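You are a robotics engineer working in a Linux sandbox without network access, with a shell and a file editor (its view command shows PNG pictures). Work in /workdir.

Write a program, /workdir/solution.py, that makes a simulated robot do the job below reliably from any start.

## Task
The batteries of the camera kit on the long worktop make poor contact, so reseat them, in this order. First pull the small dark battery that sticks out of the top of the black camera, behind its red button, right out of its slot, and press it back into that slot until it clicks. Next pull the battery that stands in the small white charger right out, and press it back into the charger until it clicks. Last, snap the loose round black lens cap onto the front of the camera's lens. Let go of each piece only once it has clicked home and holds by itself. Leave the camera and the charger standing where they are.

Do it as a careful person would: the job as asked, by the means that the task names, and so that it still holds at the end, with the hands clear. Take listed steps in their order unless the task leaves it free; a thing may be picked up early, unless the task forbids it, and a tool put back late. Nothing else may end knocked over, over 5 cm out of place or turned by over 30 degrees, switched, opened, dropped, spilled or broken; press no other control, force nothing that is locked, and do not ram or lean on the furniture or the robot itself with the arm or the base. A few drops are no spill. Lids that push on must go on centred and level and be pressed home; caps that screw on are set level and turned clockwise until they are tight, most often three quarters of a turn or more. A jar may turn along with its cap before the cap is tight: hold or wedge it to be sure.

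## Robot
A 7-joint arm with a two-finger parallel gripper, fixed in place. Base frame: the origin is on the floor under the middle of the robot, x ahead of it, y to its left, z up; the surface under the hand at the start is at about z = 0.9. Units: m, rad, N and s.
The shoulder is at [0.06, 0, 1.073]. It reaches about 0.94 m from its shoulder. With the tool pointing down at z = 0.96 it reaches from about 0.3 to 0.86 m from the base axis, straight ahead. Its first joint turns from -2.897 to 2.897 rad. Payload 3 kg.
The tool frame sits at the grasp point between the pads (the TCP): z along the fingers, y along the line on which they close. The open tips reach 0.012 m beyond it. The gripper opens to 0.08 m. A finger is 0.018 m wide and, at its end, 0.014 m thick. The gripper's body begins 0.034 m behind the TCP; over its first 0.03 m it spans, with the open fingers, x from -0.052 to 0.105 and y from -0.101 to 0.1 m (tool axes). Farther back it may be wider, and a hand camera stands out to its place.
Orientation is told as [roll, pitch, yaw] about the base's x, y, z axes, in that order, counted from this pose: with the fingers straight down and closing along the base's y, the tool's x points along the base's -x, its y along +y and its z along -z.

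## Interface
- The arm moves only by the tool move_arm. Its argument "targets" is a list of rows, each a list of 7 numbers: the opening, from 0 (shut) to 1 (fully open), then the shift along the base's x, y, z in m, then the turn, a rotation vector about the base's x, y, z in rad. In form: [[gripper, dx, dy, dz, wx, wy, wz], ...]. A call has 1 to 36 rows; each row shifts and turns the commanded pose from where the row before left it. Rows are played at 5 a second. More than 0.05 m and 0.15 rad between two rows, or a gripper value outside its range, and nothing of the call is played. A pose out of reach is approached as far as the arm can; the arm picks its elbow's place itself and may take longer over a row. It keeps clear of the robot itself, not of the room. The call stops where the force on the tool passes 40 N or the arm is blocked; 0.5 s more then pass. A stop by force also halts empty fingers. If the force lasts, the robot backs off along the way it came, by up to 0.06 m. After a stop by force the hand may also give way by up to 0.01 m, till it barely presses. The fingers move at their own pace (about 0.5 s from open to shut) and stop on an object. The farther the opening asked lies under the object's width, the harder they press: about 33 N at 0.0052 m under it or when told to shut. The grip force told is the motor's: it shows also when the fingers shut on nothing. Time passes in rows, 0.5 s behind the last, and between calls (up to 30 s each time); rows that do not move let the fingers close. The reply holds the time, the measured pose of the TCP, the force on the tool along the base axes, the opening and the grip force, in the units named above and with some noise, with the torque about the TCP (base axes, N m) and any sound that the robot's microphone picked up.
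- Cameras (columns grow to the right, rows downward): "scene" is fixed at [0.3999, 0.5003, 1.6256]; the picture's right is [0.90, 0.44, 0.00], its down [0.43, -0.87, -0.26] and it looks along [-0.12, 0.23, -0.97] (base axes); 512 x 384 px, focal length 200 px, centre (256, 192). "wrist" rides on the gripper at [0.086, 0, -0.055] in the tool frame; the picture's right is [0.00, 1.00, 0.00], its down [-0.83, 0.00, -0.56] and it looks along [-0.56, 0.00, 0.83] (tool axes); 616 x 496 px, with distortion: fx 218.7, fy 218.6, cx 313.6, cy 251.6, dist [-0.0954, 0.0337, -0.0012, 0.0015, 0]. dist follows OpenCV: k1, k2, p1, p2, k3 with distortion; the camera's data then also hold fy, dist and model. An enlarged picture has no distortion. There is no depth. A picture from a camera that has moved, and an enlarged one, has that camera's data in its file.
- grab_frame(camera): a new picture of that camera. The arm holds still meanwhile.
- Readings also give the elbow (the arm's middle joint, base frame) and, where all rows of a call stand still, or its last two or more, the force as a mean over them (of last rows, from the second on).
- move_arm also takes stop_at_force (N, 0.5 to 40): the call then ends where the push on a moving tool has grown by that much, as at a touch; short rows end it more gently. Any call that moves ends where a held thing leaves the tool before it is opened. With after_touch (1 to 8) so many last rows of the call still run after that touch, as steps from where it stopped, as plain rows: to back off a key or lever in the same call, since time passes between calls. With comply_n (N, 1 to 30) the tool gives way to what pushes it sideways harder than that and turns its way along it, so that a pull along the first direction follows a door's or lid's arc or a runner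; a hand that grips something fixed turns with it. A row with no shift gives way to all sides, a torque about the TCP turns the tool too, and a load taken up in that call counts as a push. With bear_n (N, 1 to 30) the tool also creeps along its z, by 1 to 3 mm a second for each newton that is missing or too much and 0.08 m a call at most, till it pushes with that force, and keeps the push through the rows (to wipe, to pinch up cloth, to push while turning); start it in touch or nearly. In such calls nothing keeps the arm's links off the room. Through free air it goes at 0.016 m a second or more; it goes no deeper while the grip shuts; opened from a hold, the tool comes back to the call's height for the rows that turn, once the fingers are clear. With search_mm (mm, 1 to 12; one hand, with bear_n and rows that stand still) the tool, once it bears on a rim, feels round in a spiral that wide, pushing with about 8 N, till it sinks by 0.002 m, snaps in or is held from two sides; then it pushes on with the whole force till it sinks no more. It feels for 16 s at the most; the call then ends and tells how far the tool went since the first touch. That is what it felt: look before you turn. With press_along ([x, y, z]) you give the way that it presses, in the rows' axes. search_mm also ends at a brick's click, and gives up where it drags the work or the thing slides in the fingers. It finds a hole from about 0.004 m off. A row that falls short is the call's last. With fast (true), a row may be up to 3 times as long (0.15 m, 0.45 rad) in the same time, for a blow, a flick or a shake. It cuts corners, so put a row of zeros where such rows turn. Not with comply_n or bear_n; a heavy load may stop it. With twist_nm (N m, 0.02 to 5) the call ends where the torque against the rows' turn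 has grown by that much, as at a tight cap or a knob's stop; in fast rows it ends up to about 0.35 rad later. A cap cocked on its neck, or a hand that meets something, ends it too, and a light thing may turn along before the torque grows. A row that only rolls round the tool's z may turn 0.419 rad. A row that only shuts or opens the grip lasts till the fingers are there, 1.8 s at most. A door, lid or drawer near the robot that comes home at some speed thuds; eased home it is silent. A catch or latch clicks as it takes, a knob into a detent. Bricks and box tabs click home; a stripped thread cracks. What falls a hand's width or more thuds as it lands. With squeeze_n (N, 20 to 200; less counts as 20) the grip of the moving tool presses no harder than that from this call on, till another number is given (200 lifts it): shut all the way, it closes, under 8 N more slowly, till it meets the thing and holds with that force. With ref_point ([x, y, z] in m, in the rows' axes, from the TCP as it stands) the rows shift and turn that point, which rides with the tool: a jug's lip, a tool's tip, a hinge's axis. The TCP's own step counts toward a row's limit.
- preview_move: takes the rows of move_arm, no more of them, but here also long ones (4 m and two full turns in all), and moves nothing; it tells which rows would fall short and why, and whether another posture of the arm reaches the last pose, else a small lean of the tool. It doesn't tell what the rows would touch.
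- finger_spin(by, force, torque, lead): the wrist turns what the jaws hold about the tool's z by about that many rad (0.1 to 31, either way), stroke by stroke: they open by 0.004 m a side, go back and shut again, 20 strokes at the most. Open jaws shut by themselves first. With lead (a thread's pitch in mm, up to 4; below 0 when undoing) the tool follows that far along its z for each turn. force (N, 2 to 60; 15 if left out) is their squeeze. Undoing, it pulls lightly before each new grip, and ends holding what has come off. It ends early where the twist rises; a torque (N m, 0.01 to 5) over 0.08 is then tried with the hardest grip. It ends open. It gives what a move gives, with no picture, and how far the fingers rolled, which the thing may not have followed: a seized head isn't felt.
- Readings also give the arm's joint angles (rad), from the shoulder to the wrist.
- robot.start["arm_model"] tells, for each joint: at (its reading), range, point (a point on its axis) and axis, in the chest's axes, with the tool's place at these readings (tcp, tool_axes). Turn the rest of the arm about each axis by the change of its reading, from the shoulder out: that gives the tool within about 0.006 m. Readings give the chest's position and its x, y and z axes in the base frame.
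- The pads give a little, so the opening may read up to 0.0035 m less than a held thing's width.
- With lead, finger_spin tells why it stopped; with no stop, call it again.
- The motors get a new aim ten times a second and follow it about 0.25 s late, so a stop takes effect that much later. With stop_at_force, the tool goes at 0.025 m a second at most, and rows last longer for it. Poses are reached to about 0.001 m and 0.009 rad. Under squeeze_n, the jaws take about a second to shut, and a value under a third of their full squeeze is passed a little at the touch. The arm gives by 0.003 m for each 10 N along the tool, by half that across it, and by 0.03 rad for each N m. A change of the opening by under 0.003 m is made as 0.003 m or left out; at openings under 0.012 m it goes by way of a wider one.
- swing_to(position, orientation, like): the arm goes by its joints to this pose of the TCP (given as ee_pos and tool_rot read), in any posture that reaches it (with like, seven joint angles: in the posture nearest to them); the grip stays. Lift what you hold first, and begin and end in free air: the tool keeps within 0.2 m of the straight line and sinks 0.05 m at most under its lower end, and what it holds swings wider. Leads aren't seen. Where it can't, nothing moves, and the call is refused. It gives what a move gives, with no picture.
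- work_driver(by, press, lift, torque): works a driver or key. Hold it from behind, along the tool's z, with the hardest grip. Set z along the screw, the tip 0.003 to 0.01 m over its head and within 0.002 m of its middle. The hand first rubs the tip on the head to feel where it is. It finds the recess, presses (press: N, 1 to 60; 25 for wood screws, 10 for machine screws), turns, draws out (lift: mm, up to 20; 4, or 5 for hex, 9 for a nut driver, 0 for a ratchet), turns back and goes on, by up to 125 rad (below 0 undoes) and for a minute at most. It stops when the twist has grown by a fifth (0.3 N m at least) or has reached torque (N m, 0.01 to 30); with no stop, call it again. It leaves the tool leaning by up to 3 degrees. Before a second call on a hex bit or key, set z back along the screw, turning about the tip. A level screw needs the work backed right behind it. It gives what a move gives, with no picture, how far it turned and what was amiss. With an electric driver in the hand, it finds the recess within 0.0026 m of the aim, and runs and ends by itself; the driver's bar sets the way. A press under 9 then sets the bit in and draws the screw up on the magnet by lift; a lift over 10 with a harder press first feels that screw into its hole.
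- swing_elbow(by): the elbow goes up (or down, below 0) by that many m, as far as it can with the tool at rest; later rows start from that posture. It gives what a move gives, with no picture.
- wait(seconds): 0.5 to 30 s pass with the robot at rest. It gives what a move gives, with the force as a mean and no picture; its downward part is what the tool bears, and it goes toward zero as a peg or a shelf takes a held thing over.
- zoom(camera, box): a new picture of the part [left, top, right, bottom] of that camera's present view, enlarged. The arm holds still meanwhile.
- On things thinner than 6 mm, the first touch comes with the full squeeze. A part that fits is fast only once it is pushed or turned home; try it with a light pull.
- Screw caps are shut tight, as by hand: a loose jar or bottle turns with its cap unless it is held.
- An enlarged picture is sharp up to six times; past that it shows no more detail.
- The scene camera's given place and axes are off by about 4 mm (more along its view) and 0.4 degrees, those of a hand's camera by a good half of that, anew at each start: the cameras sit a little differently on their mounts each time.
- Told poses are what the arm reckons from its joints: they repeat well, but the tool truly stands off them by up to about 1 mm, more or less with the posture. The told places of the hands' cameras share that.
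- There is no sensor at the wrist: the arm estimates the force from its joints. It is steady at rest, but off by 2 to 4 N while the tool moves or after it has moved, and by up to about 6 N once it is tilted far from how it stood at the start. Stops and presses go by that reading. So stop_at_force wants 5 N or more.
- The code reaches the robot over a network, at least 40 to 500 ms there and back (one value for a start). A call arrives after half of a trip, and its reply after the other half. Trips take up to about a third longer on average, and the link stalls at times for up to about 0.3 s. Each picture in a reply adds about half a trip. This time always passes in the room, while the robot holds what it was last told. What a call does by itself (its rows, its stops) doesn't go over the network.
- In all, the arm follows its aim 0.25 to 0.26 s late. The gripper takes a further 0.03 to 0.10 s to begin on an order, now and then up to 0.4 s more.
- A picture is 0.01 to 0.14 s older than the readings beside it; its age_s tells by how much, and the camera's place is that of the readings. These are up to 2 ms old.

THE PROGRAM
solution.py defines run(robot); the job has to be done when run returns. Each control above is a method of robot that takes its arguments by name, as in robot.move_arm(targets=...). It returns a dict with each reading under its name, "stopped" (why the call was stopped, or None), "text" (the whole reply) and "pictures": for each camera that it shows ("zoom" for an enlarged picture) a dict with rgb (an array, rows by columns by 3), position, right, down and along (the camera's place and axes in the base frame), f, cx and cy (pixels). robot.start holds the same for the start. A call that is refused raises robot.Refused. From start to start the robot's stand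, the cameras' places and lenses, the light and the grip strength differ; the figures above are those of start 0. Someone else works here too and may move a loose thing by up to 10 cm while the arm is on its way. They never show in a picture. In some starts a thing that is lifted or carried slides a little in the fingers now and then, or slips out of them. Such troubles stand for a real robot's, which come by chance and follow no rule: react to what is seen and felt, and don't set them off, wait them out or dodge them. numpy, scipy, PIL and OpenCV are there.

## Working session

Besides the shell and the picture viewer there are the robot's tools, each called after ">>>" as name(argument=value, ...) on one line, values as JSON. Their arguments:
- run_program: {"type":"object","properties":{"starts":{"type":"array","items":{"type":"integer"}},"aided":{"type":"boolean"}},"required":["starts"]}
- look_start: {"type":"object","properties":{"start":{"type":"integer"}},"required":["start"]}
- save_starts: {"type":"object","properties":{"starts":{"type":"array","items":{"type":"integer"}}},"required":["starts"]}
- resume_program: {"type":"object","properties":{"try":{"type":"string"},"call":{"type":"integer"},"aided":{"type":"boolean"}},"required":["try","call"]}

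Start 0 reads:
clock: 0.0
ee_pos: [0.2493, 0.3977, 1.2466]
tool_rot: [0.0, 0.0, 0.0]
force: [0.0, 0.0, 0.0]
moment: [0.0, 0.0, 0.0]
opening: 0.0799
grasp_force: 0.1
joint angles: [1.08, -0.367, 0.037, 2.005, 0.014, 1.503, 1.115]
elbow: [0.04, -0.0309, 1.398]
chest position: [-0.0001, -0.0001, 1.0729]
chest axes: [[1.0, 0.0, 0.0], [0.0, 1.0, 0.0], [0.0, 0.0, 1.0]]
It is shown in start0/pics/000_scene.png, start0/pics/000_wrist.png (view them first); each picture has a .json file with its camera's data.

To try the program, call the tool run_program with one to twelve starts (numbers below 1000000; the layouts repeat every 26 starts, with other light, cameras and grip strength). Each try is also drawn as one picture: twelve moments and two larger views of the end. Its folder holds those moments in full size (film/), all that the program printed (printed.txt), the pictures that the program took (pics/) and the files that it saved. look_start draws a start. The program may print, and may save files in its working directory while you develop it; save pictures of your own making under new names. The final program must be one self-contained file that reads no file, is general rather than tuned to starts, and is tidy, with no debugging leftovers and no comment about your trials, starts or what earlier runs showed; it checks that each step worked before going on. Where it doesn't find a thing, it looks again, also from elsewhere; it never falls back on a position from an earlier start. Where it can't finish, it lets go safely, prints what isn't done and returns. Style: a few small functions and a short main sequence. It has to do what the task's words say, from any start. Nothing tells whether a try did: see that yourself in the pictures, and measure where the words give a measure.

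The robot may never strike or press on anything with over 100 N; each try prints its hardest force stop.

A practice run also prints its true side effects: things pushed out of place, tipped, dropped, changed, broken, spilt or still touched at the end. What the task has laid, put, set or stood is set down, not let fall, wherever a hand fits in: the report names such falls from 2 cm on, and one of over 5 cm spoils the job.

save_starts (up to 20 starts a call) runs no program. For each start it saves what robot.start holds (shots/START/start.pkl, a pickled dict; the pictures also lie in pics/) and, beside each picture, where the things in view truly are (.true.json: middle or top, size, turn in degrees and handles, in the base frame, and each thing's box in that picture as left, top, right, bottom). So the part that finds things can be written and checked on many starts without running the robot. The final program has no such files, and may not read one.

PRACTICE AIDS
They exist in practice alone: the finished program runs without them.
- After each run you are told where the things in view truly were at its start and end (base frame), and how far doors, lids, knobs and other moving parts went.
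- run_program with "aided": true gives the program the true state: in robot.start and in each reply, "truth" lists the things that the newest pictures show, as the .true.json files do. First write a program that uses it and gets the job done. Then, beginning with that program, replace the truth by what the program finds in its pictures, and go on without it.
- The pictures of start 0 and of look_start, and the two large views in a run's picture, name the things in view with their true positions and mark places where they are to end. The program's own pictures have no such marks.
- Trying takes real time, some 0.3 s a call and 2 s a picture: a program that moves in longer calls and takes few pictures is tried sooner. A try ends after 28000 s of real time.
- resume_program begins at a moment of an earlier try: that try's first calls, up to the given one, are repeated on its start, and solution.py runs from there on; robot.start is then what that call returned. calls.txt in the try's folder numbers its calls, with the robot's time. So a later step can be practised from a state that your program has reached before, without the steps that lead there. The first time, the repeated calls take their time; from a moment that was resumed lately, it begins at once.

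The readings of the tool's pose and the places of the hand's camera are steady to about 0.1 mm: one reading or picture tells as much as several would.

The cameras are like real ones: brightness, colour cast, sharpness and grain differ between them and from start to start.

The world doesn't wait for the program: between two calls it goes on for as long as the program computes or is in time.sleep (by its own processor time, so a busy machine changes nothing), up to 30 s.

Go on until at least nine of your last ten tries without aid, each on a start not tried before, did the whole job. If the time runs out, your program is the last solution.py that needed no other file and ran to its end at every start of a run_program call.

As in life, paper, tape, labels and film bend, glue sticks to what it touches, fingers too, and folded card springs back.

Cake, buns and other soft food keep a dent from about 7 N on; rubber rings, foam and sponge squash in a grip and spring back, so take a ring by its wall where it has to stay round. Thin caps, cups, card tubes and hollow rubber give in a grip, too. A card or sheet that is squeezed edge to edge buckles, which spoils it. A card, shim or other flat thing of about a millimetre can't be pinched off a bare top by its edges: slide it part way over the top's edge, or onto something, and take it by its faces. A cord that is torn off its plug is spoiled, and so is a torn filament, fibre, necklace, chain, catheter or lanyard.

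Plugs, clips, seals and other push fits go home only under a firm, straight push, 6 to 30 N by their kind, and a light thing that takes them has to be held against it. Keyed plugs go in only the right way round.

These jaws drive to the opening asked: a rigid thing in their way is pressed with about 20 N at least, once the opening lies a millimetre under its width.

```bash
cd /workdir; ls -laR . | head -50; cat start0/pics/*.json; nproc; free -g; python3 -V; pip list 2>/dev/null
```

```text
.:
total 16
drwxr-xr-x  4 agent agent 4096 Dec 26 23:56 .
drwxr-xr-x 22 root  root  4096 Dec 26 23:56 ..
drwxr-xr-x  2 agent agent 4096 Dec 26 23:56 pics
drwxr-xr-x  3 agent agent 4096 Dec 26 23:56 start0

./pics:
total 8
drwxr-xr-x 2 agent agent 4096 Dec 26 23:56 .
drwxr-xr-x 4 agent agent 4096 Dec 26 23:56 ..

./start0:
total 12
drwxr-xr-x 3 agent agent 4096 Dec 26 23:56 .
drwxr-xr-x 4 agent agent 4096 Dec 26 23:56 ..
drwxr-xr-x 2 agent agent 4096 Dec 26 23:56 pics

./start0/pics:
total 772
drwxr-xr-x 2 agent agent   4096 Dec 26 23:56 .
drwxr-xr-x 3 agent agent   4096 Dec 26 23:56 ..
-rw-r--r-- 1 agent agent    196 Jan  1  1970 000_scene.json
-rw-r--r-- 1 agent agent 341980 Jan  1  1970 000_scene.png
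-rw-r--r-- 1 agent agent    274 Jan  1  1970 000_wrist.json
-rw-r--r-- 1 agent agent 427878 Jan  1  1970 000_wrist.png
{"position": [0.3999, 0.5003, 1.6256], "right": [0.8972, 0.4417, 0.0], "down": [0.4263, -0.866, -0.2614], "along": [-0.1155, 0.2346, -0.9652], "f": 200.0, "cx": 256.0, "cy": 192.0, "age_s": 0.058}{"position": [0.1644, 0.3976, 1.3025], "right": [0.0001, 1.0, 0.0004], "down": [0.8268, -0.0003, 0.5625], "along": [0.5625, 0.0003, -0.8268], "f": 218.7, "cx": 313.6, "cy": 251.6, "fy": 218.6, "dist": [-0.0954, 0.0337, -0.0012, 0.0015, 0], "model": "radial", "age_s": 0.048}2
               total        used        free      shared  buff/cache   available
Mem:               3           0           3           0           0           3
Swap:              0           0           0
Python 3.13.15
```

View /workdir/start0/pics/000_scene.png

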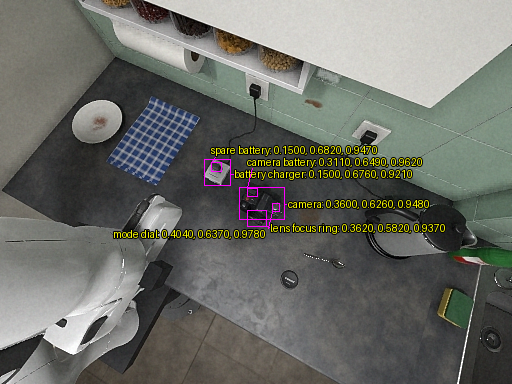

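View /workdir/start0/pics/000_wrist.png

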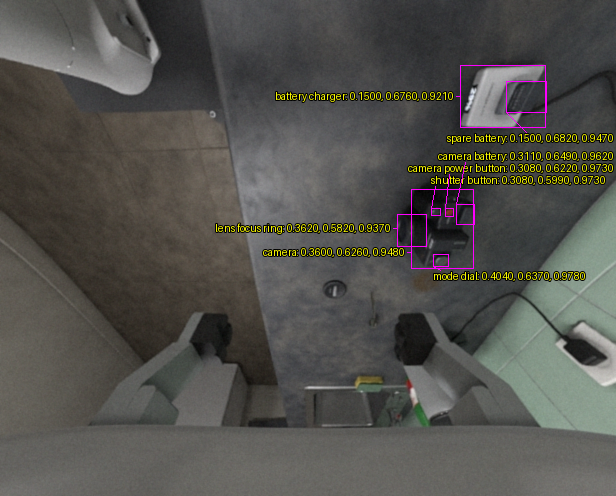

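>>> save_starts(starts=[0,1,2,3,4,5,6,7,8,9,10,11,12])

```text
shots/0: start.pkl, pics/000_scene.true.json, pics/000_wrist.true.json
shots/1: start.pkl, pics/000_scene.true.json, pics/000_wrist.true.json
shots/2: start.pkl, pics/000_scene.true.json, pics/000_wrist.true.json
shots/3: start.pkl, pics/000_scene.true.json, pics/000_wrist.true.json
shots/4: start.pkl, pics/000_scene.true.json, pics/000_wrist.true.json
shots/5: start.pkl, pics/000_scene.true.json, pics/000_wrist.true.json
shots/6: start.pkl, pics/000_scene.true.json, pics/000_wrist.true.json
shots/7: start.pkl, pics/000_scene.true.json, pics/000_wrist.true.json
shots/8: start.pkl, pics/000_scene.true.json, pics/000_wrist.true.json
shots/9: start.pkl, pics/000_scene.true.json, pics/000_wrist.true.json
shots/10: start.pkl, pics/000_scene.true.json, pics/000_wrist.true.json
shots/11: start.pkl, pics/000_scene.true.json, pics/000_wrist.true.json
shots/12: start.pkl, pics/000_scene.true.json, pics/000_wrist.true.json
```

```bash
cd /workdir; ls -R shots | head -30; cat shots/0/pics/*true.json; python3 -c "
import pickle
d=pickle.load(open('shots/0/start.pkl','rb'))
for k,v in d.items():
    if k!='pictures': print(k,v)
    else:
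        for c,p in v.items(): print(c,{a:(b if a!='rgb' else b.shape) for a,b in p.items()})
"; python3 -c "import cv2,scipy,numpy,PIL;print(cv2.__version__,scipy.__version__,numpy.__version__,PIL.__version__)"; python3 -c "import matplotlib"; python3 -c "import torch"; which gcc
```

```text
shots:
0
1
10
11
12
2
3
4
5
6
7
8
9

shots/0:
pics
start.pkl

shots/0/pics:
000_scene.json
000_scene.png
000_scene.true.json
000_wrist.json
000_wrist.png
000_wrist.true.json

shots/1:
pics
start.pkl
{"time_s": 0.0, "things": [{"name": "camera", "centre": [0.36, 0.626, 0.948], "size": [0.151, 0.082, 0.096], "yaw": 0.0, "tilt": 0, "foot_top_z": [0.9, 0.996], "box": [239, 187, 284, 219]}, {"name": "battery charger", "centre": [0.15, 0.676, 0.921], "size": [0.072, 0.08, 0.043], "yaw": 0.0, "tilt": 0, "foot_top_z": [0.9, 0.943], "box": [204, 159, 230, 185]}, {"name": "lens focus ring", "centre": [0.362, 0.582, 0.937], "handles": [[0.362, 0.587, 0.937]], "moves": "turns", "axis": [0.0, -1.0, 0.0], "pivot": [0.362, 0.599, 0.937], "now": 0.0, "shut_open": [0.0, 90.0], "box": [247, 210, 266, 226]}, {"name": "shutter button", "centre": [0.308, 0.599, 0.973], "handles": [[0.308, 0.599, 0.976]], "moves": "slides", "axis": [0.0, 0.0, -1.0], "now": -0.0, "shut_open": [0.0, 0.002]}, {"name": "camera power button", "centre": [0.308, 0.622, 0.973], "handles": [[0.308, 0.622, 0.976]], "moves": "slides", "axis": [0.0, 0.0, -1.0], "now": -0.0, "shut_open": [0.0, 0.002]}, {"name": "camera battery", "centre": [0.311, 0.649, 0.962], "size": [0.03, 0.015, 0.04], "yaw": 0.0, "tilt": 0, "foot_top_z": [0.942, 0.982], "box": [247, 188, 257, 196]}, {"name": "mode dial", "centre": [0.404, 0.637, 0.978], "handles": [[0.404, 0.637, 0.979]], "moves": "turns", "axis": [0.0, 0.0, -1.0], "pivot": [0.404, 0.637, 0.972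], "now": 0.0, "shut_open": [0.0, 200.0], "box": [272, 203, 279, 211]}, {"name": "spare battery", "centre": [0.15, 0.682, 0.947], "size": [0.03, 0.015, 0.04], "yaw": 0.0, "tilt": 0, "foot_top_z": [0.927, 0.967], "box": [211, 162, 221, 171]}]}{"time_s": 0.0, "things": [{"name": "camera", "centre": [0.36, 0.626, 0.948], "size": [0.151, 0.082, 0.096], "yaw": 0.0, "tilt": 0, "foot_top_z": [0.9, 0.996], "box": [411, 189, 473, 268]}, {"name": "battery charger", "centre": [0.15, 0.676, 0.921], "size": [0.072, 0.08, 0.043], "yaw": 0.0, "tilt": 0, "foot_top_z": [0.9, 0.943], "box": [460, 65, 545, 127]}, {"name": "lens focus ring", "centre": [0.362, 0.582, 0.937], "handles": [[0.362, 0.587, 0.937]], "moves": "turns", "axis": [0.0, -1.0, 0.0], "pivot": [0.362, 0.599, 0.937], "now": 0.0, "shut_open": [0.0, 90.0], "box": [397, 214, 426, 246]}, {"name": "shutter button", "centre": [0.308, 0.599, 0.973], "handles": [[0.308, 0.599, 0.976]], "moves": "slides", "axis": [0.0, 0.0, -1.0], "now": -0.0, "shut_open": [0.0, 0.002], "box": [431, 208, 440, 215]}, {"name": "camera power button", "centre": [0.308, 0.622, 0.973], "handles": [[0.308, 0.622, 0.976]], "moves": "slides", "axis": [0.0, 0.0, -1.0], "now": -0.0, "shut_open": [0.0, 0.002], "box": [445, 208, 453, 216]}, {"name": "camera battery", "centre": [0.311, 0.649, 0.962], "size": [0.03, 0.015, 0.04], "yaw": 0.0, "tilt": 0, "foot_top_z": [0.942, 0.982], "box": [456, 204, 474, 224]}, {"name": "mode dial", "centre": [0.404, 0.637, 0.978], "handles": [[0.404, 0.637, 0.979]], "moves": "turns", "axis": [0.0, 0.0, -1.0], "pivot": [0.404, 0.637, 0.972], "now": 0.0, "shut_open": [0.0, 200.0], "box": [433, 254, 448, 266]}, {"name": "spare battery", "centre": [0.15, 0.682, 0.947], "size": [0.03, 0.015, 0.04], "yaw": 0.0, "tilt": 0, "foot_top_z":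 [0.927, 0.967], "box": [506, 81, 546, 112]}]}stopped None
text clock: 0.0
ee_pos: [0.2493, 0.3977, 1.2466]
tool_rot: [0.0, 0.0, 0.0]
force: [0.0, 0.0, 0.0]
moment: [0.0, 0.0, 0.0]
opening: 0.0799
grasp_force: 0.1
joint angles: [1.08, -0.367, 0.037, 2.005, 0.014, 1.503, 1.115]
elbow: [0.04, -0.0309, 1.398]
chest position: [-0.0001, -0.0001, 1.0729]
chest axes: [[1.0, 0.0, 0.0], [0.0, 1.0, 0.0], [0.0, 0.0, 1.0]]
clock 0.0
ee_pos [0.2493, 0.3977, 1.2466]
tool_rot [0.0, 0.0, 0.0]
force [0.0, 0.0, 0.0]
moment [0.0, 0.0, 0.0]
opening 0.0799
grasp_force 0.1
joint angles [1.08, -0.367, 0.037, 2.005, 0.014, 1.503, 1.115]
elbow [0.04, -0.0309, 1.398]
chest position [-0.0001, -0.0001, 1.0729]
chest axes [[1.0, 0.0, 0.0], [0.0, 1.0, 0.0], [0.0, 0.0, 1.0]]
scene {'position': array([0.3999, 0.5003, 1.6256]), 'right': array([0.8972, 0.4417, 0.    ]), 'down': array([ 0.4263, -0.866 , -0.2614]), 'along': array([-0.1155,  0.2346, -0.9652]), 'f': 200.0, 'cx': 256.0, 'cy': 192.0, 'age_s': 0.058, 'rgb': (384, 512, 3)}
wrist {'position': array([0.1644, 0.3976, 1.3025]), 'right': array([1.e-04, 1.e+00, 4.e-04]), 'down': array([ 8.268e-01, -3.000e-04,  5.625e-01]), 'along': array([ 5.625e-01,  3.000e-04, -8.268e-01]), 'f': 218.7, 'cx': 313.6, 'cy': 251.6, 'fy': 218.6, 'dist': array([-0.0954,  0.0337, -0.0012,  0.0015,  0.    ]), 'model': 'radial', 'age_s': 0.048, 'rgb': (496, 616, 3)}
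arm_model {'at': [1.08036, -0.36687, 0.03718, 2.00556, 0.01326, 1.5029, 1.11474], 'range': [[-2.86234, 2.86234], [-1.72788, 1.72788], [-2.86234, 2.86234], [0.10472, 3.03687], [-2.86234, 2.86234], [-0.57596, 3.12414], [-3.64774, 2.07694]], 'point': [[0.06, 0.0, 0.0], [0.06, 0.0, 0.0], [0.0066, -0.1, 0.295], [0.0401, -0.0307, 0.3245], [0.2106, 0.3187, 0.3807], [0.2106, 0.3187, 0.3807], [0.2494, 0.3977, 0.2737]], 'axis': [[0.0, 0.0, 1.0], [-0.8821, 0.471, 0.0], [-0.169, -0.3165, 0.9334], [-0.8978, 0.4402, -0.0133], [0.44, 0.8954, -0.0681], [-0.8975, 0.441, -0.0001], [0.0, -0.0002, -1.0]], 'slides': [False, False, False, False, False, False, False], 'tcp': [0.2494, 0.3976, 0.1737], 'tool_axes': [[-1.0, 0.0006, 0.0], [0.0006, 1.0, -0.0002], [0.0, -0.0002, -1.0]]}
4.12.0 1.16.1 2.3.5 12.3.0Traceback (most recent call last):
  File "<string>", line 1, in <module>
    import matplotlib
ModuleNotFoundError: No module named 'matplotlib'
Traceback (most recent call last):
  File "<string>", line 1, in <module>
    import torch
ModuleNotFoundError: No module named 'torch'
which: no gcc in (/usr/local/sbin:/usr/local/bin:/usr/sbin:/usr/bin:/sbin:/bin)
```

>>> save_starts(starts=[13,14,15,16,17,18,19,20,21,22,23,24,25])

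```text
shots/13: start.pkl, pics/000_scene.true.json, pics/000_wrist.true.json
shots/14: start.pkl, pics/000_scene.true.json, pics/000_wrist.true.json
shots/15: start.pkl, pics/000_scene.true.json, pics/000_wrist.true.json
shots/16: start.pkl, pics/000_scene.true.json, pics/000_wrist.true.json
shots/17: start.pkl, pics/000_scene.true.json, pics/000_wrist.true.json
shots/18: start.pkl, pics/000_scene.true.json, pics/000_wrist.true.json
shots/19: start.pkl, pics/000_scene.true.json, pics/000_wrist.true.json
shots/20: start.pkl, pics/000_scene.true.json, pics/000_wrist.true.json
shots/21: start.pkl, pics/000_scene.true.json, pics/000_wrist.true.json
shots/22: start.pkl, pics/000_scene.true.json, pics/000_wrist.true.json
shots/23: start.pkl, pics/000_scene.true.json, pics/000_wrist.true.json
shots/24: start.pkl, pics/000_scene.true.json, pics/000_wrist.true.json
shots/25: start.pkl, pics/000_scene.true.json, pics/000_wrist.true.json
```

```bash
cd /workdir; cat > summ.py <<'E'
import json,pickle,numpy as np
from PIL import Image
for s in range(26):
    d=pickle.load(open(f'shots/{s}/start.pkl','rb'))
    T={}
    for c in('scene','wrist'):
        for t in json.load(open(f'shots/{s}/pics/000_{c}.true.json'))['things']: T[t['name']]=t
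    print(s,d['ee_pos'],d['tool_rot'],d['pictures']['scene']['position'])
    for n,t in T.items():
        if n in('shutter button','mode dial','camera power button'): continue
        print('    ',n,t['centre'],t.get('size'),t.get('yaw'),t.get('axis',''))
for c in('scene','wrist'):
  for k in range(0,26,9):
    ims=[Image.open(f'shots/{s}/pics/000_{c}.png') for s in range(k,min(k+9,26))]
    w,h=ims[0].size
    M=Image.new('RGB',(w*3,h*3))
    for i,im in enumerate(ims): M.paste(im,(i%3*w,i//3*h))
    M.save(f'm_{c}_{k}.png')
E
python3 summ.py
```

```text
0 [0.2493, 0.3977, 1.2466] [0.0, 0.0, 0.0] [0.3999 0.5003 1.6256]
     camera [0.36, 0.626, 0.948] [0.151, 0.082, 0.096] 0.0 
     battery charger [0.15, 0.676, 0.921] [0.072, 0.08, 0.043] 0.0 
     lens focus ring [0.362, 0.582, 0.937] None None [0.0, -1.0, 0.0]
     camera battery [0.311, 0.649, 0.962] [0.03, 0.015, 0.04] 0.0 
     spare battery [0.15, 0.682, 0.947] [0.03, 0.015, 0.04] 0.0 
1 [0.3484, -0.3376, 1.1834] [-0.002, 0.002, -0.002] [ 0.2207 -0.6493  1.4661]
     camera [0.676, -0.36, 0.948] [0.151, 0.082, 0.096] -90.0 
     battery charger [0.726, -0.15, 0.921] [0.072, 0.08, 0.043] -90.0 
     lens focus ring [0.632, -0.362, 0.937] None None [-1.0, 0.0, 0.0]
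     lens cap [0.5, -0.55, 0.905] [0.059, 0.059, 0.009] -90.0 
     camera battery [0.699, -0.311, 0.962] [0.03, 0.015, 0.04] -90.0 
2 [0.0873, 0.4065, 1.1975] [0.002, 0.002, 0.0] [ 0.4001 -0.4988  1.6265]
     camera [0.31, 0.726, 0.948] [0.151, 0.082, 0.096] 0.0 
     battery charger [0.1, 0.776, 0.921] [0.072, 0.08, 0.043] 0.0 
     lens focus ring [0.312, 0.682, 0.937] None None [0.0, -1.0, 0.0]
3 [0.2907, 0.4301, 1.2216] [0.0, 0.0, 0.0] [ 0.2195 -0.6492  1.626 ]
     camera [0.31, 0.676, 0.948] [0.151, 0.082, 0.096] 0.0 
     battery charger [0.1, 0.726, 0.921] [0.072, 0.08, 0.043] 0.0 
     lens focus ring [0.312, 0.632, 0.937] None None [0.0, -1.0, 0.0]
     camera battery [0.261, 0.699, 0.962] [0.03, 0.015, 0.04] 0.0 
     lens cap [0.5, 0.5, 0.905] [0.059, 0.059, 0.009] 0.0 
4 [-0.1255, 0.4688, 1.2092] [0.0, 0.0, 0.002] [0.3996 0.5004 1.6258]
     camera [0.36, 0.626, 0.948] [0.151, 0.082, 0.096] 0.0 
     battery charger [0.15, 0.676, 0.921] [0.072, 0.08, 0.043] 0.0 
     lens focus ring [0.362, 0.582, 0.937] None None [0.0, -1.0, 0.0]
     tea towel [-0.152, 0.69, 0.903] None None 
     kitchen roll [-0.098, 0.893, 1.181] [0.23, 0.102, 0.107] 0.0 
     spare battery [0.15, 0.682, 0.947] [0.03, 0.015, 0.04] 0.0 
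     side plate [-0.39, 0.65, 0.91] [0.2, 0.197, 0.02] 0.0 
     jar of kidney beans [-0.072, 0.899, 1.342] [0.1, 0.1, 0.164] -7.0 
5 [0.2877, -0.2518, 1.1768] [-0.001, 0.0, 0.0] [ 0.0504 -0.6492  1.4659]
     camera [0.676, -0.36, 0.948] [0.151, 0.082, 0.096] -90.0 
     battery charger [0.726, -0.15, 0.921] [0.072, 0.08, 0.043] -90.0 
     lens focus ring [0.632, -0.362, 0.937] None None [-1.0, 0.0, 0.0]
6 [0.0501, 0.3806, 1.2239] [0.0, -0.002, 0.002] [ 0.4003 -0.6489  1.6262]
     camera [0.31, 0.726, 0.948] [0.151, 0.082, 0.096] 0.0 
     battery charger [0.1, 0.776, 0.921] [0.072, 0.08, 0.043] 0.0 
     lens focus ring [0.312, 0.682, 0.937] None None [0.0, -1.0, 0.0]
7 [0.0359, 0.5042, 1.1943] [0.0, 0.0, 0.0] [ 0.2198 -0.4991  1.6259]
     camera [0.31, 0.676, 0.948] [0.151, 0.082, 0.096] 0.0 
     battery charger [0.1, 0.726, 0.921] [0.072, 0.08, 0.043] 0.0 
     lens focus ring [0.312, 0.632, 0.937] None None [0.0, -1.0, 0.0]
     spare battery [0.1, 0.732, 0.947] [0.03, 0.015, 0.04] 0.0 
     camera battery [0.261, 0.699, 0.962] [0.03, 0.015, 0.04] 0.0 
     tea towel [-0.202, 0.74, 0.903] None None 
8 [0.1947, 0.4868, 1.2629] [0.0, 0.0, 0.0] [ 0.4001 -0.6488  1.6269]
     camera [0.36, 0.626, 0.948] [0.151, 0.082, 0.096] 0.0 
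     battery charger [0.15, 0.676, 0.921] [0.072, 0.08, 0.043] 0.0 
     lens focus ring [0.362, 0.582, 0.937] None None [0.0, -1.0, 0.0]
     camera battery [0.311, 0.649, 0.962] [0.03, 0.015, 0.04] 0.0 
     spare battery [0.15, 0.682, 0.947] [0.03, 0.015, 0.04] 0.0 
     jar of chickpeas [0.264, 0.899, 1.342] [0.1, 0.1, 0.164] 17.0 
     lid [0.264, 0.899, 1.427] [0.1, 0.1, 0.025] 17.0 
9 [0.3725, -0.0352, 1.2437] [0.0, 0.0, 0.0] [ 0.0508 -0.6496  1.626 ]
     camera [0.676, -0.36, 0.948] [0.151, 0.082, 0.096] -90.0 
     battery charger [0.726, -0.15, 0.921] [0.072, 0.08, 0.043] -90.0 
     lens focus ring [0.632, -0.362, 0.937] None None [-1.0, 0.0, 0.0]
10 [0.4187, 0.2453, 1.185] [0.0, 0.0, 0.0] [0.2202 0.4999 1.6256]
     camera [0.31, 0.726, 0.948] [0.151, 0.082, 0.096] 0.0 
     battery charger [0.1, 0.776, 0.921] [0.072, 0.08, 0.043] 0.0 
     lens focus ring [0.312, 0.682, 0.937] None None [0.0, -1.0, 0.0]
     lens cap [0.5, 0.55, 0.905] [0.059, 0.059, 0.009] 0.0 
11 [0.0575, 0.4604, 1.1933] [0.0, 0.0, 0.0] [0.3996 0.4997 1.6257]
     camera [0.31, 0.676, 0.948] [0.151, 0.082, 0.096] 0.0 
     battery charger [0.1, 0.726, 0.921] [0.072, 0.08, 0.043] 0.0 
     lens focus ring [0.312, 0.632, 0.937] None None [0.0, -1.0, 0.0]
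     spare battery [0.1, 0.732, 0.947] [0.03, 0.015, 0.04] 0.0 
     camera battery [0.261, 0.699, 0.962] [0.03, 0.015, 0.04] 0.0 
12 [0.2379, 0.4436, 1.1816] [0.002, 0.0, -0.002] [0.3998 0.5005 1.6257]
     camera [0.36, 0.626, 0.948] [0.151, 0.082, 0.096] 0.0 
     battery charger [0.15, 0.676, 0.921] [0.072, 0.08, 0.043] 0.0 
     lens focus ring [0.362, 0.582, 0.937] None None [0.0, -1.0, 0.0]
     camera battery [0.311, 0.649, 0.962] [0.03, 0.015, 0.04] 0.0 
     spare battery [0.15, 0.682, 0.947] [0.03, 0.015, 0.04] 0.0 
     lens cap [0.55, 0.45, 0.905] [0.059, 0.059, 0.009] 0.0 
13 [0.1916, -0.4717, 1.271] [0.0, 0.0, 0.0] [ 0.3999 -0.6495  1.6257]
     camera [0.676, -0.36, 0.948] [0.151, 0.082, 0.096] -90.0 
     battery charger [0.726, -0.15, 0.921] [0.072, 0.08, 0.043] -90.0 
     lens focus ring [0.632, -0.362, 0.937] None None [-1.0, 0.0, 0.0]
14 [0.001, 0.4021, 1.209] [0.0, 0.0, 0.0] [ 0.2205 -0.499   1.6265]
     camera [0.31, 0.726, 0.948] [0.151, 0.082, 0.096] 0.0 
     battery charger [0.1, 0.776, 0.921] [0.072, 0.08, 0.043] 0.0 
     lens focus ring [0.312, 0.682, 0.937] None None [0.0, -1.0, 0.0]
15 [-0.0345, 0.4558, 1.1971] [0.0, 0.0, 0.002] [ 0.3998 -0.649   1.6261]
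     camera [0.31, 0.676, 0.948] [0.151, 0.082, 0.096] 0.0 
     battery charger [0.1, 0.726, 0.921] [0.072, 0.08, 0.043] 0.0 
     lens focus ring [0.312, 0.632, 0.937] None None [0.0, -1.0, 0.0]
     spare battery [0.1, 0.732, 0.947] [0.03, 0.015, 0.04] 0.0 
     tea towel [-0.202, 0.74, 0.903] None None 
16 [0.4032, -0.2701, 1.2781] [0.0, 0.0, -0.001] [ 0.2208 -0.4995  1.466 ]
     camera [0.676, -0.36, 0.948] [0.151, 0.082, 0.096] -90.0 
     battery charger [0.726, -0.15, 0.921] [0.072, 0.08, 0.043] -90.0 
     lens focus ring [0.632, -0.362, 0.937] None None [-1.0, 0.0, 0.0]
     camera battery [0.699, -0.311, 0.962] [0.03, 0.015, 0.04] -90.0 
17 [0.224, 0.3436, 1.2664] [0.0, 0.0, 0.0] [0.0506 0.5003 1.6258]
     camera [0.31, 0.726, 0.948] [0.151, 0.082, 0.096] 0.0 
     battery charger [0.1, 0.776, 0.921] [0.072, 0.08, 0.043] 0.0 
     lens focus ring [0.312, 0.682, 0.937] None None [0.0, -1.0, 0.0]
18 [-0.0694, 0.48, 1.1844] [-0.002, 0.0, -0.005] [0.3997 0.5005 1.6257]
     camera [0.31, 0.676, 0.948] [0.151, 0.082, 0.096] 0.0 
     battery charger [0.1, 0.726, 0.921] [0.072, 0.08, 0.043] 0.0 
     lens focus ring [0.312, 0.632, 0.937] None None [0.0, -1.0, 0.0]
     spare battery [0.1, 0.732, 0.947] [0.03, 0.015, 0.04] 0.0 
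     tea towel [-0.202, 0.74, 0.903] None None 
19 [-0.0814, 0.431, 1.2048] [0.0, -0.002, -0.002] [ 0.3996 -0.4993  1.626 ]
     camera [0.31, 0.726, 0.948] [0.151, 0.082, 0.096] 0.0 
     battery charger [0.1, 0.776, 0.921] [0.072, 0.08, 0.043] 0.0 
     lens focus ring [0.312, 0.682, 0.937] None None [0.0, -1.0, 0.0]
20 [-0.1497, 0.4605, 1.1974] [-0.002, -0.001, 0.0] [0.22   0.5003 1.6256]
     camera [0.31, 0.676, 0.948] [0.151, 0.082, 0.096] 0.0 
     battery charger [0.1, 0.726, 0.921] [0.072, 0.08, 0.043] 0.0 
     lens focus ring [0.312, 0.632, 0.937] None None [0.0, -1.0, 0.0]
     tea towel [-0.202, 0.74, 0.903] None None 
     spare battery [0.1, 0.732, 0.947] [0.03, 0.015, 0.04] 0.0 
21 [-0.0374, 0.3745, 1.2204] [-0.002, 0.0, 0.0] [ 0.3997 -0.4991  1.626 ]
     camera [0.31, 0.676, 0.948] [0.151, 0.082, 0.096] 0.0 
     battery charger [0.1, 0.726, 0.921] [0.072, 0.08, 0.043] 0.0 
     lens focus ring [0.312, 0.632, 0.937] None None [0.0, -1.0, 0.0]
22 [0.1189, 0.49, 1.2313] [0.0, 0.0, 0.0] [ 0.2206 -0.6492  1.6262]
     camera [0.31, 0.676, 0.948] [0.151, 0.082, 0.096] 0.0 
     battery charger [0.1, 0.726, 0.921] [0.072, 0.08, 0.043] 0.0 
     lens focus ring [0.312, 0.632, 0.937] None None [0.0, -1.0, 0.0]
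     camera battery [0.261, 0.699, 0.962] [0.03, 0.015, 0.04] 0.0 
     spare battery [0.1, 0.732, 0.947] [0.03, 0.015, 0.04] 0.0 
23 [0.283, 0.4195, 1.2438] [-0.002, -0.002, 0.0] [ 0.2204 -0.4991  1.6261]
     camera [0.31, 0.676, 0.948] [0.151, 0.082, 0.096] 0.0 
     battery charger [0.1, 0.726, 0.921] [0.072, 0.08, 0.043] 0.0 
     lens focus ring [0.312, 0.632, 0.937] None None [0.0, -1.0, 0.0]
     camera battery [0.261, 0.699, 0.962] [0.03, 0.015, 0.04] 0.0 
     lens cap [0.5, 0.5, 0.905] [0.059, 0.059, 0.009] 0.0 
24 [0.1801, 0.4485, 1.1877] [-0.002, 0.0, 0.0] [ 0.2204 -0.6488  1.6266]
     camera [0.31, 0.676, 0.948] [0.151, 0.082, 0.096] 0.0 
     battery charger [0.1, 0.726, 0.921] [0.072, 0.08, 0.043] 0.0 
     lens focus ring [0.312, 0.632, 0.937] None None [0.0, -1.0, 0.0]
     camera battery [0.261, 0.699, 0.962] [0.03, 0.015, 0.04] 0.0 
     spare battery [0.1, 0.732, 0.947] [0.03, 0.015, 0.04] 0.0 
     lens cap [0.5, 0.5, 0.905] [0.059, 0.059, 0.009] 0.0 
25 [0.3911, 0.3665, 1.2742] [0.0, -0.002, 0.0] [ 0.2199 -0.499   1.4661]
     camera [0.31, 0.676, 0.948] [0.151, 0.082, 0.096] 0.0 
     battery charger [0.1, 0.726, 0.921] [0.072, 0.08, 0.043] 0.0 
     lens focus ring [0.312, 0.632, 0.937] None None [0.0, -1.0, 0.0]
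     lens cap [0.5, 0.5, 0.905] [0.059, 0.059, 0.009] 0.0 
```

View /workdir/m_scene_0.png

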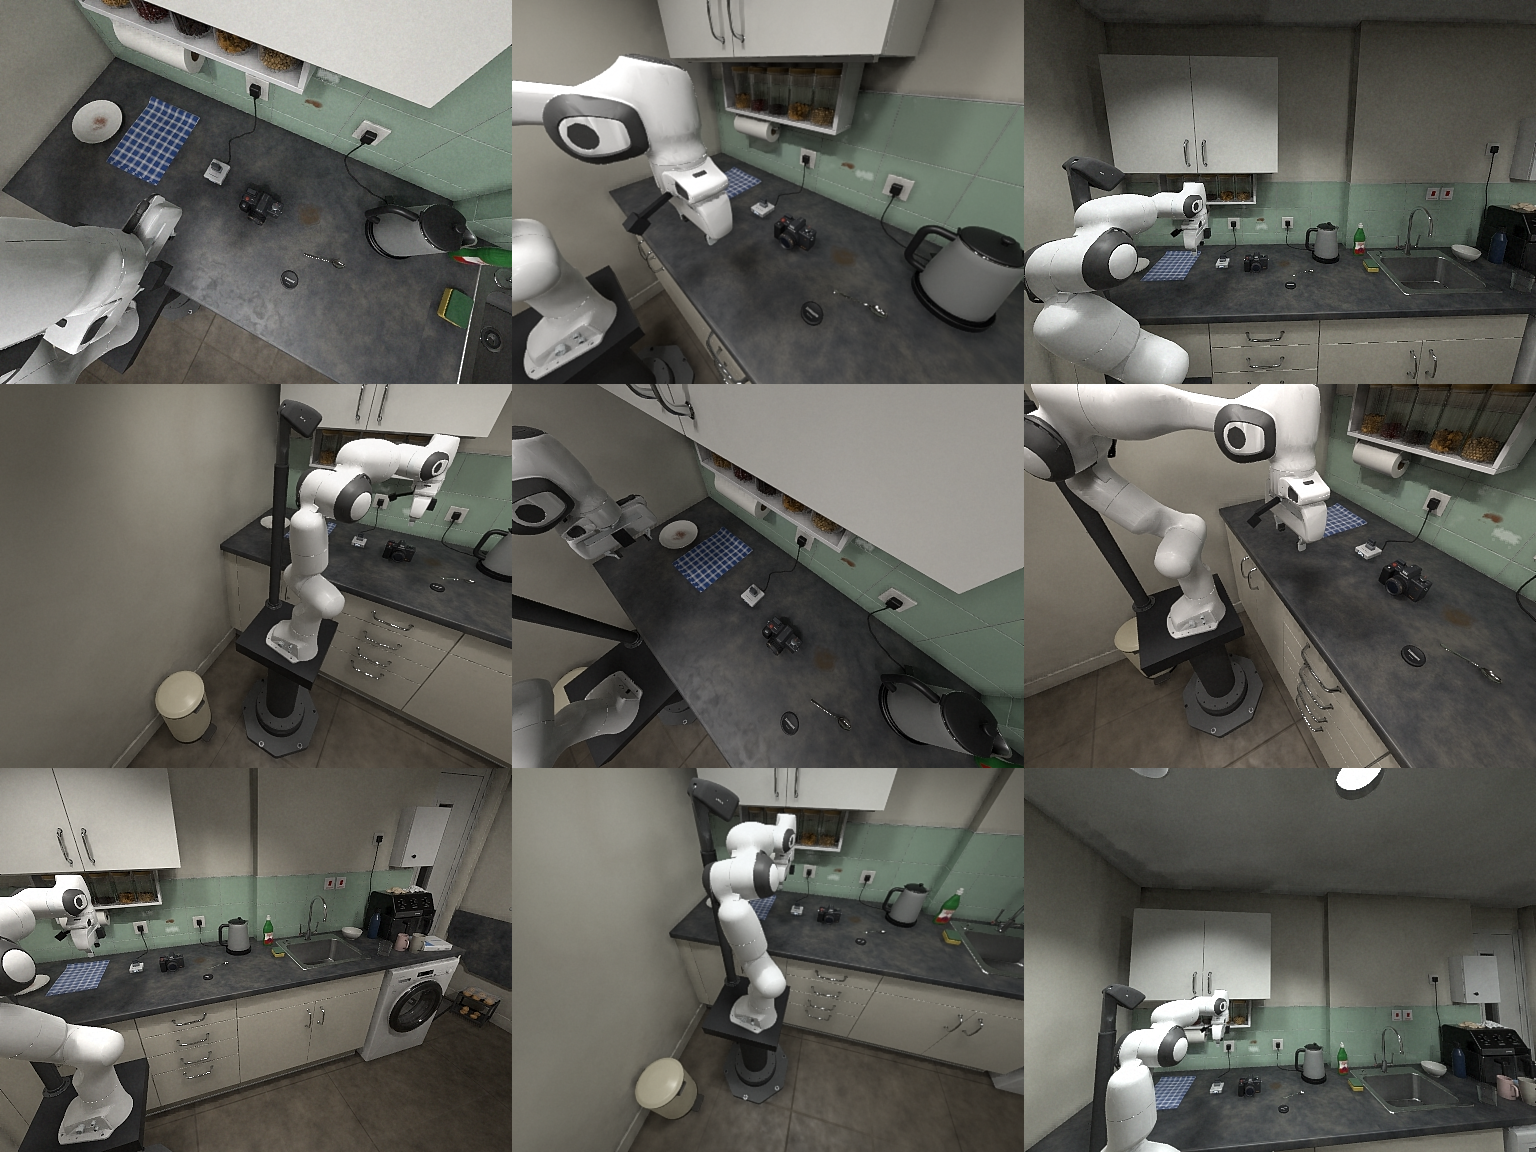

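View /workdir/m_wrist_0.png

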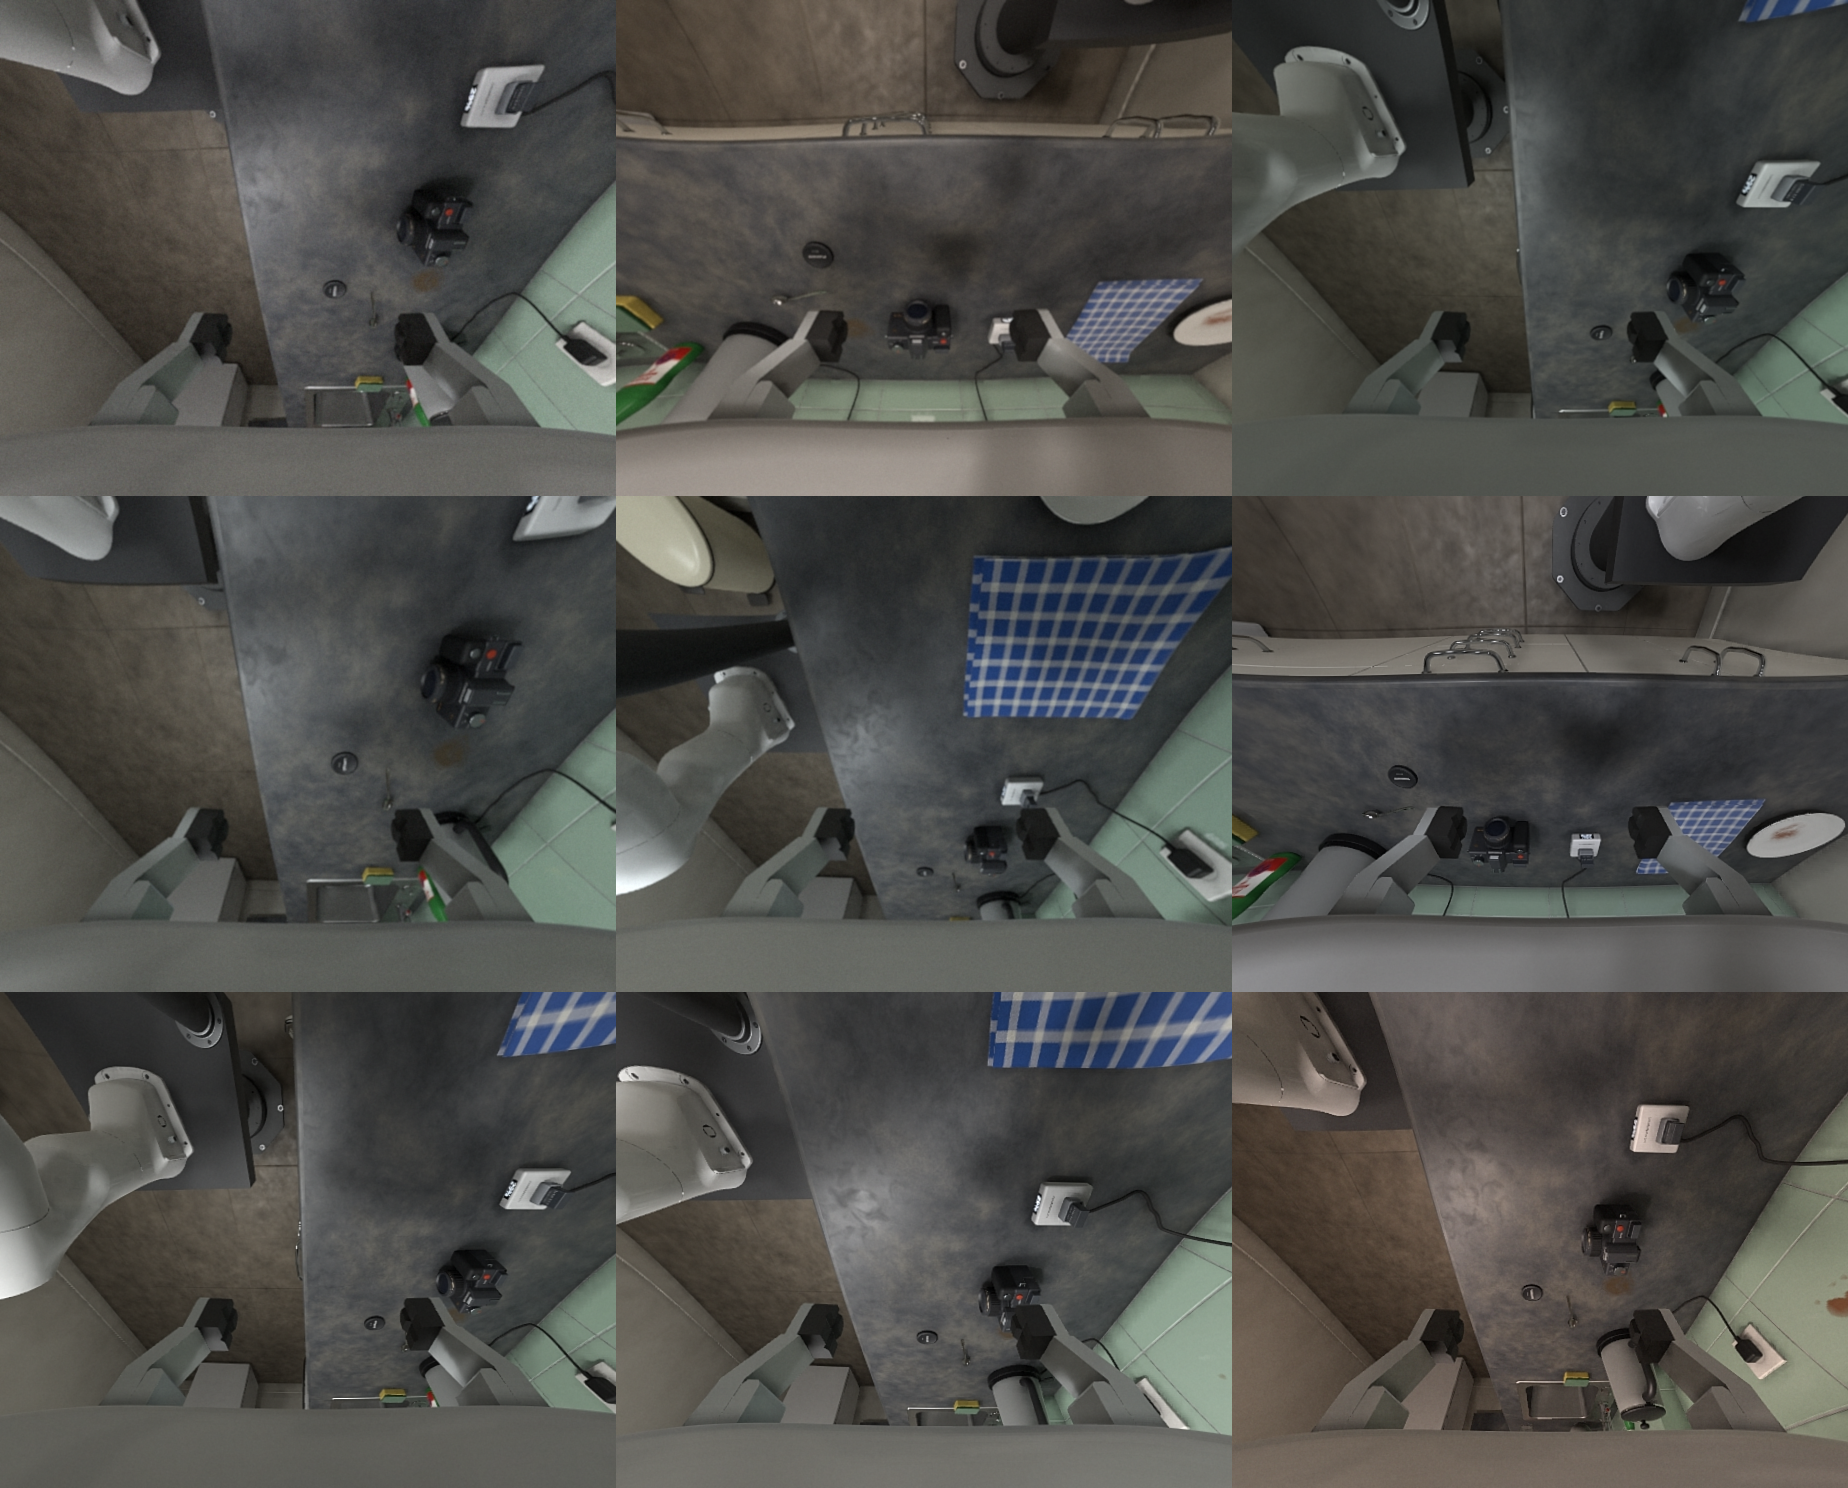

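>>> look_start(start=1)

```text
clock: 0.0
ee_pos: [0.3484, -0.3376, 1.1834]
tool_rot: [-0.002, 0.002, -0.002]
force: [0.0, 0.0, 0.0]
moment: [0.0, 0.0, 0.0]
opening: 0.08
grasp_force: 0.0
joint angles: [0.045, -0.527, -0.733, 2.154, -0.351, 1.407, -0.557]
elbow: [-0.0431, -0.06, 1.377]
chest position: [-0.0, -0.0001, 1.073]
chest axes: [[1.0, 0.0, 0.0], [0.0, 1.0, 0.0], [0.0, 0.0, 1.0]]
pictures: runs/003_start1/pics/000_scene.png, runs/003_start1/pics/000_wrist.png
```

```bash
cd /workdir; mkdir -p dev; cat > dev/base.py <<'E'
import numpy as np, cv2, pickle
from scipy.spatial.transform import Rotation as Rot
DOWN=np.diag([-1.,1.,-1.])
def Rz(a): return Rot.from_rotvec([0,0,a]).as_matrix()
def Rx(a): return Rot.from_rotvec([a,0,0]).as_matrix()
def Ry(a): return Rot.from_rotvec([0,a,0]).as_matrix()
class Arm:
    def __init__(s,robot):
        s.robot=robot; s.r=robot.start; s.grip=s.r['opening']/0.08; s.grip=min(1,s.grip); s.n=0; s.truth={}; s.note(s.r)
    def note(s,r):
        for t in r.get('truth',[]) or []: s.truth[t['name']]=t
        if 'ee_pos' in r: s.r=r
        return r
    @property
    def p(s): return np.array(s.r['ee_pos'])
    @property
    def R(s): return Rot.from_euler('xyz',s.r['tool_rot']).as_matrix()@DOWN
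    def rows(s,rows,**k):
        r=s.note(s.robot.move_arm(targets=[[float(x) for x in w] for w in rows],**k)); s.grip=rows[-1][0]
        return r
    def go(s,p,R=None,grip=None,step=0.045,rs=0.14,**k):
        g=s.grip if grip is None else grip
        d=np.array(p)-s.p; w=np.zeros(3) if R is None else Rot.from_matrix(R@s.R.T).as_rotvec()
        n=int(max(1,np.ceil(np.linalg.norm(d)/step),np.ceil(np.linalg.norm(w)/rs)))
        row=[g,*(d/n),*(w/n)]
        while n>0:
            r=s.rows([row]*min(n,36),**k); n-=36
            if r['stopped']: print('STOP',r['stopped']); break
        return r
    def show(s,tag=''):
        r=s.r; print(tag,'t',r['clock'],r['ee_pos'],r['tool_rot'],'F',r['force'],'M',r['moment'],'op',r['opening'],r['grasp_force'],r['stopped'], [l for l in r['text'].split('\n') if 'sound' in l or 'hear' in l])
    def zoom_at(s,P,half=51):
        pic=s.robot.grab_frame(camera='wrist')['pictures']['wrist']
        u,v=project(pic,np.array([P]))[0]
        hv=half*496/616
        u=np.clip(u,half,616-half); v=np.clip(v,hv,496-hv)
        z=s.note(s.robot.zoom(camera='wrist',box=[int(u-half),int(v-hv),int(u+half),int(v+hv)]))
        return z['pictures']['zoom']
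def project(pic,P):
    d=np.asarray(P)-pic['position']
    z=d@pic['along']; x=d@pic['right']/z; y=d@pic['down']/z
    if pic.get('dist') is not None:
        k1,k2,p1,p2,k3=pic['dist']; r2=x*x+y*y; k=1+k1*r2+k2*r2*r2+k3*r2**3
        x,y=x*k+2*p1*x*y+p2*(r2+2*x*x),y*k+p1*(r2+2*y*y)+2*p2*x*y
    return np.stack([pic['cx']+pic['f']*x,pic['cy']+pic.get('fy',pic['f'])*y],-1)
CAM_T=np.array([0.086,0,-0.055]); CAM_A=np.array([-0.5625,0,0.8268])
def view_pose(P,R,dist):
    return np.array(P)-R@(CAM_T+CAM_A*dist)
E
cat > dev/e1.py <<'E'
def run(robot):
    a=Arm(robot)
    print(robot.start.keys())
    bat=np.array([0.311,0.649,0.982]); sp=np.array([0.15,0.682,0.967]); cap=np.array([0.55,0.45,0.905]); cam=np.array([0.36,0.626,0.95])
    R=Rz(np.pi/2)@DOWN
    r=a.go(view_pose(cam,R,0.25),R); print(r['text']); print(r.keys(), r['pictures'].keys())
    z=a.zoom_at(cam,90); print({k:(v if k!='rgb' else v.shape) for k,v in z.items()})
    # straight down view
    Rd=Rz(np.pi/2)@Ry(0.597)@DOWN
    print(Rd@CAM_A)
    r=a.go(view_pose(cam+[0,0,0.02],Rd,0.2),Rd); a.show()
    z=a.zoom_at(cam,110)
    z=a.zoom_at(bat,50)
    r=a.go(view_pose(sp,Rd,0.2),Rd); a.show()
    z=a.zoom_at(sp,70)
    r=a.go(view_pose(sp,R,0.2),R); a.show()
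    z=a.zoom_at(sp,70)
    r=a.go(view_pose(cap,R,0.3),R); a.show()
    r=a.go(view_pose(cap,R,0.17),R); a.show()
    z=a.zoom_at(cap,60)
    Rs=Rz(np.pi/2)@Ry(-0.5)@DOWN
    r=a.go(view_pose([0.362,0.58,0.937],Rs,0.25),Rs); a.show()
    z=a.zoom_at(cam,90)
    z=a.zoom_at([0.362,0.58,0.937],50)
    print(a.truth)
E
cat dev/base.py dev/e1.py > solution.py
```

```text
(no output)
```

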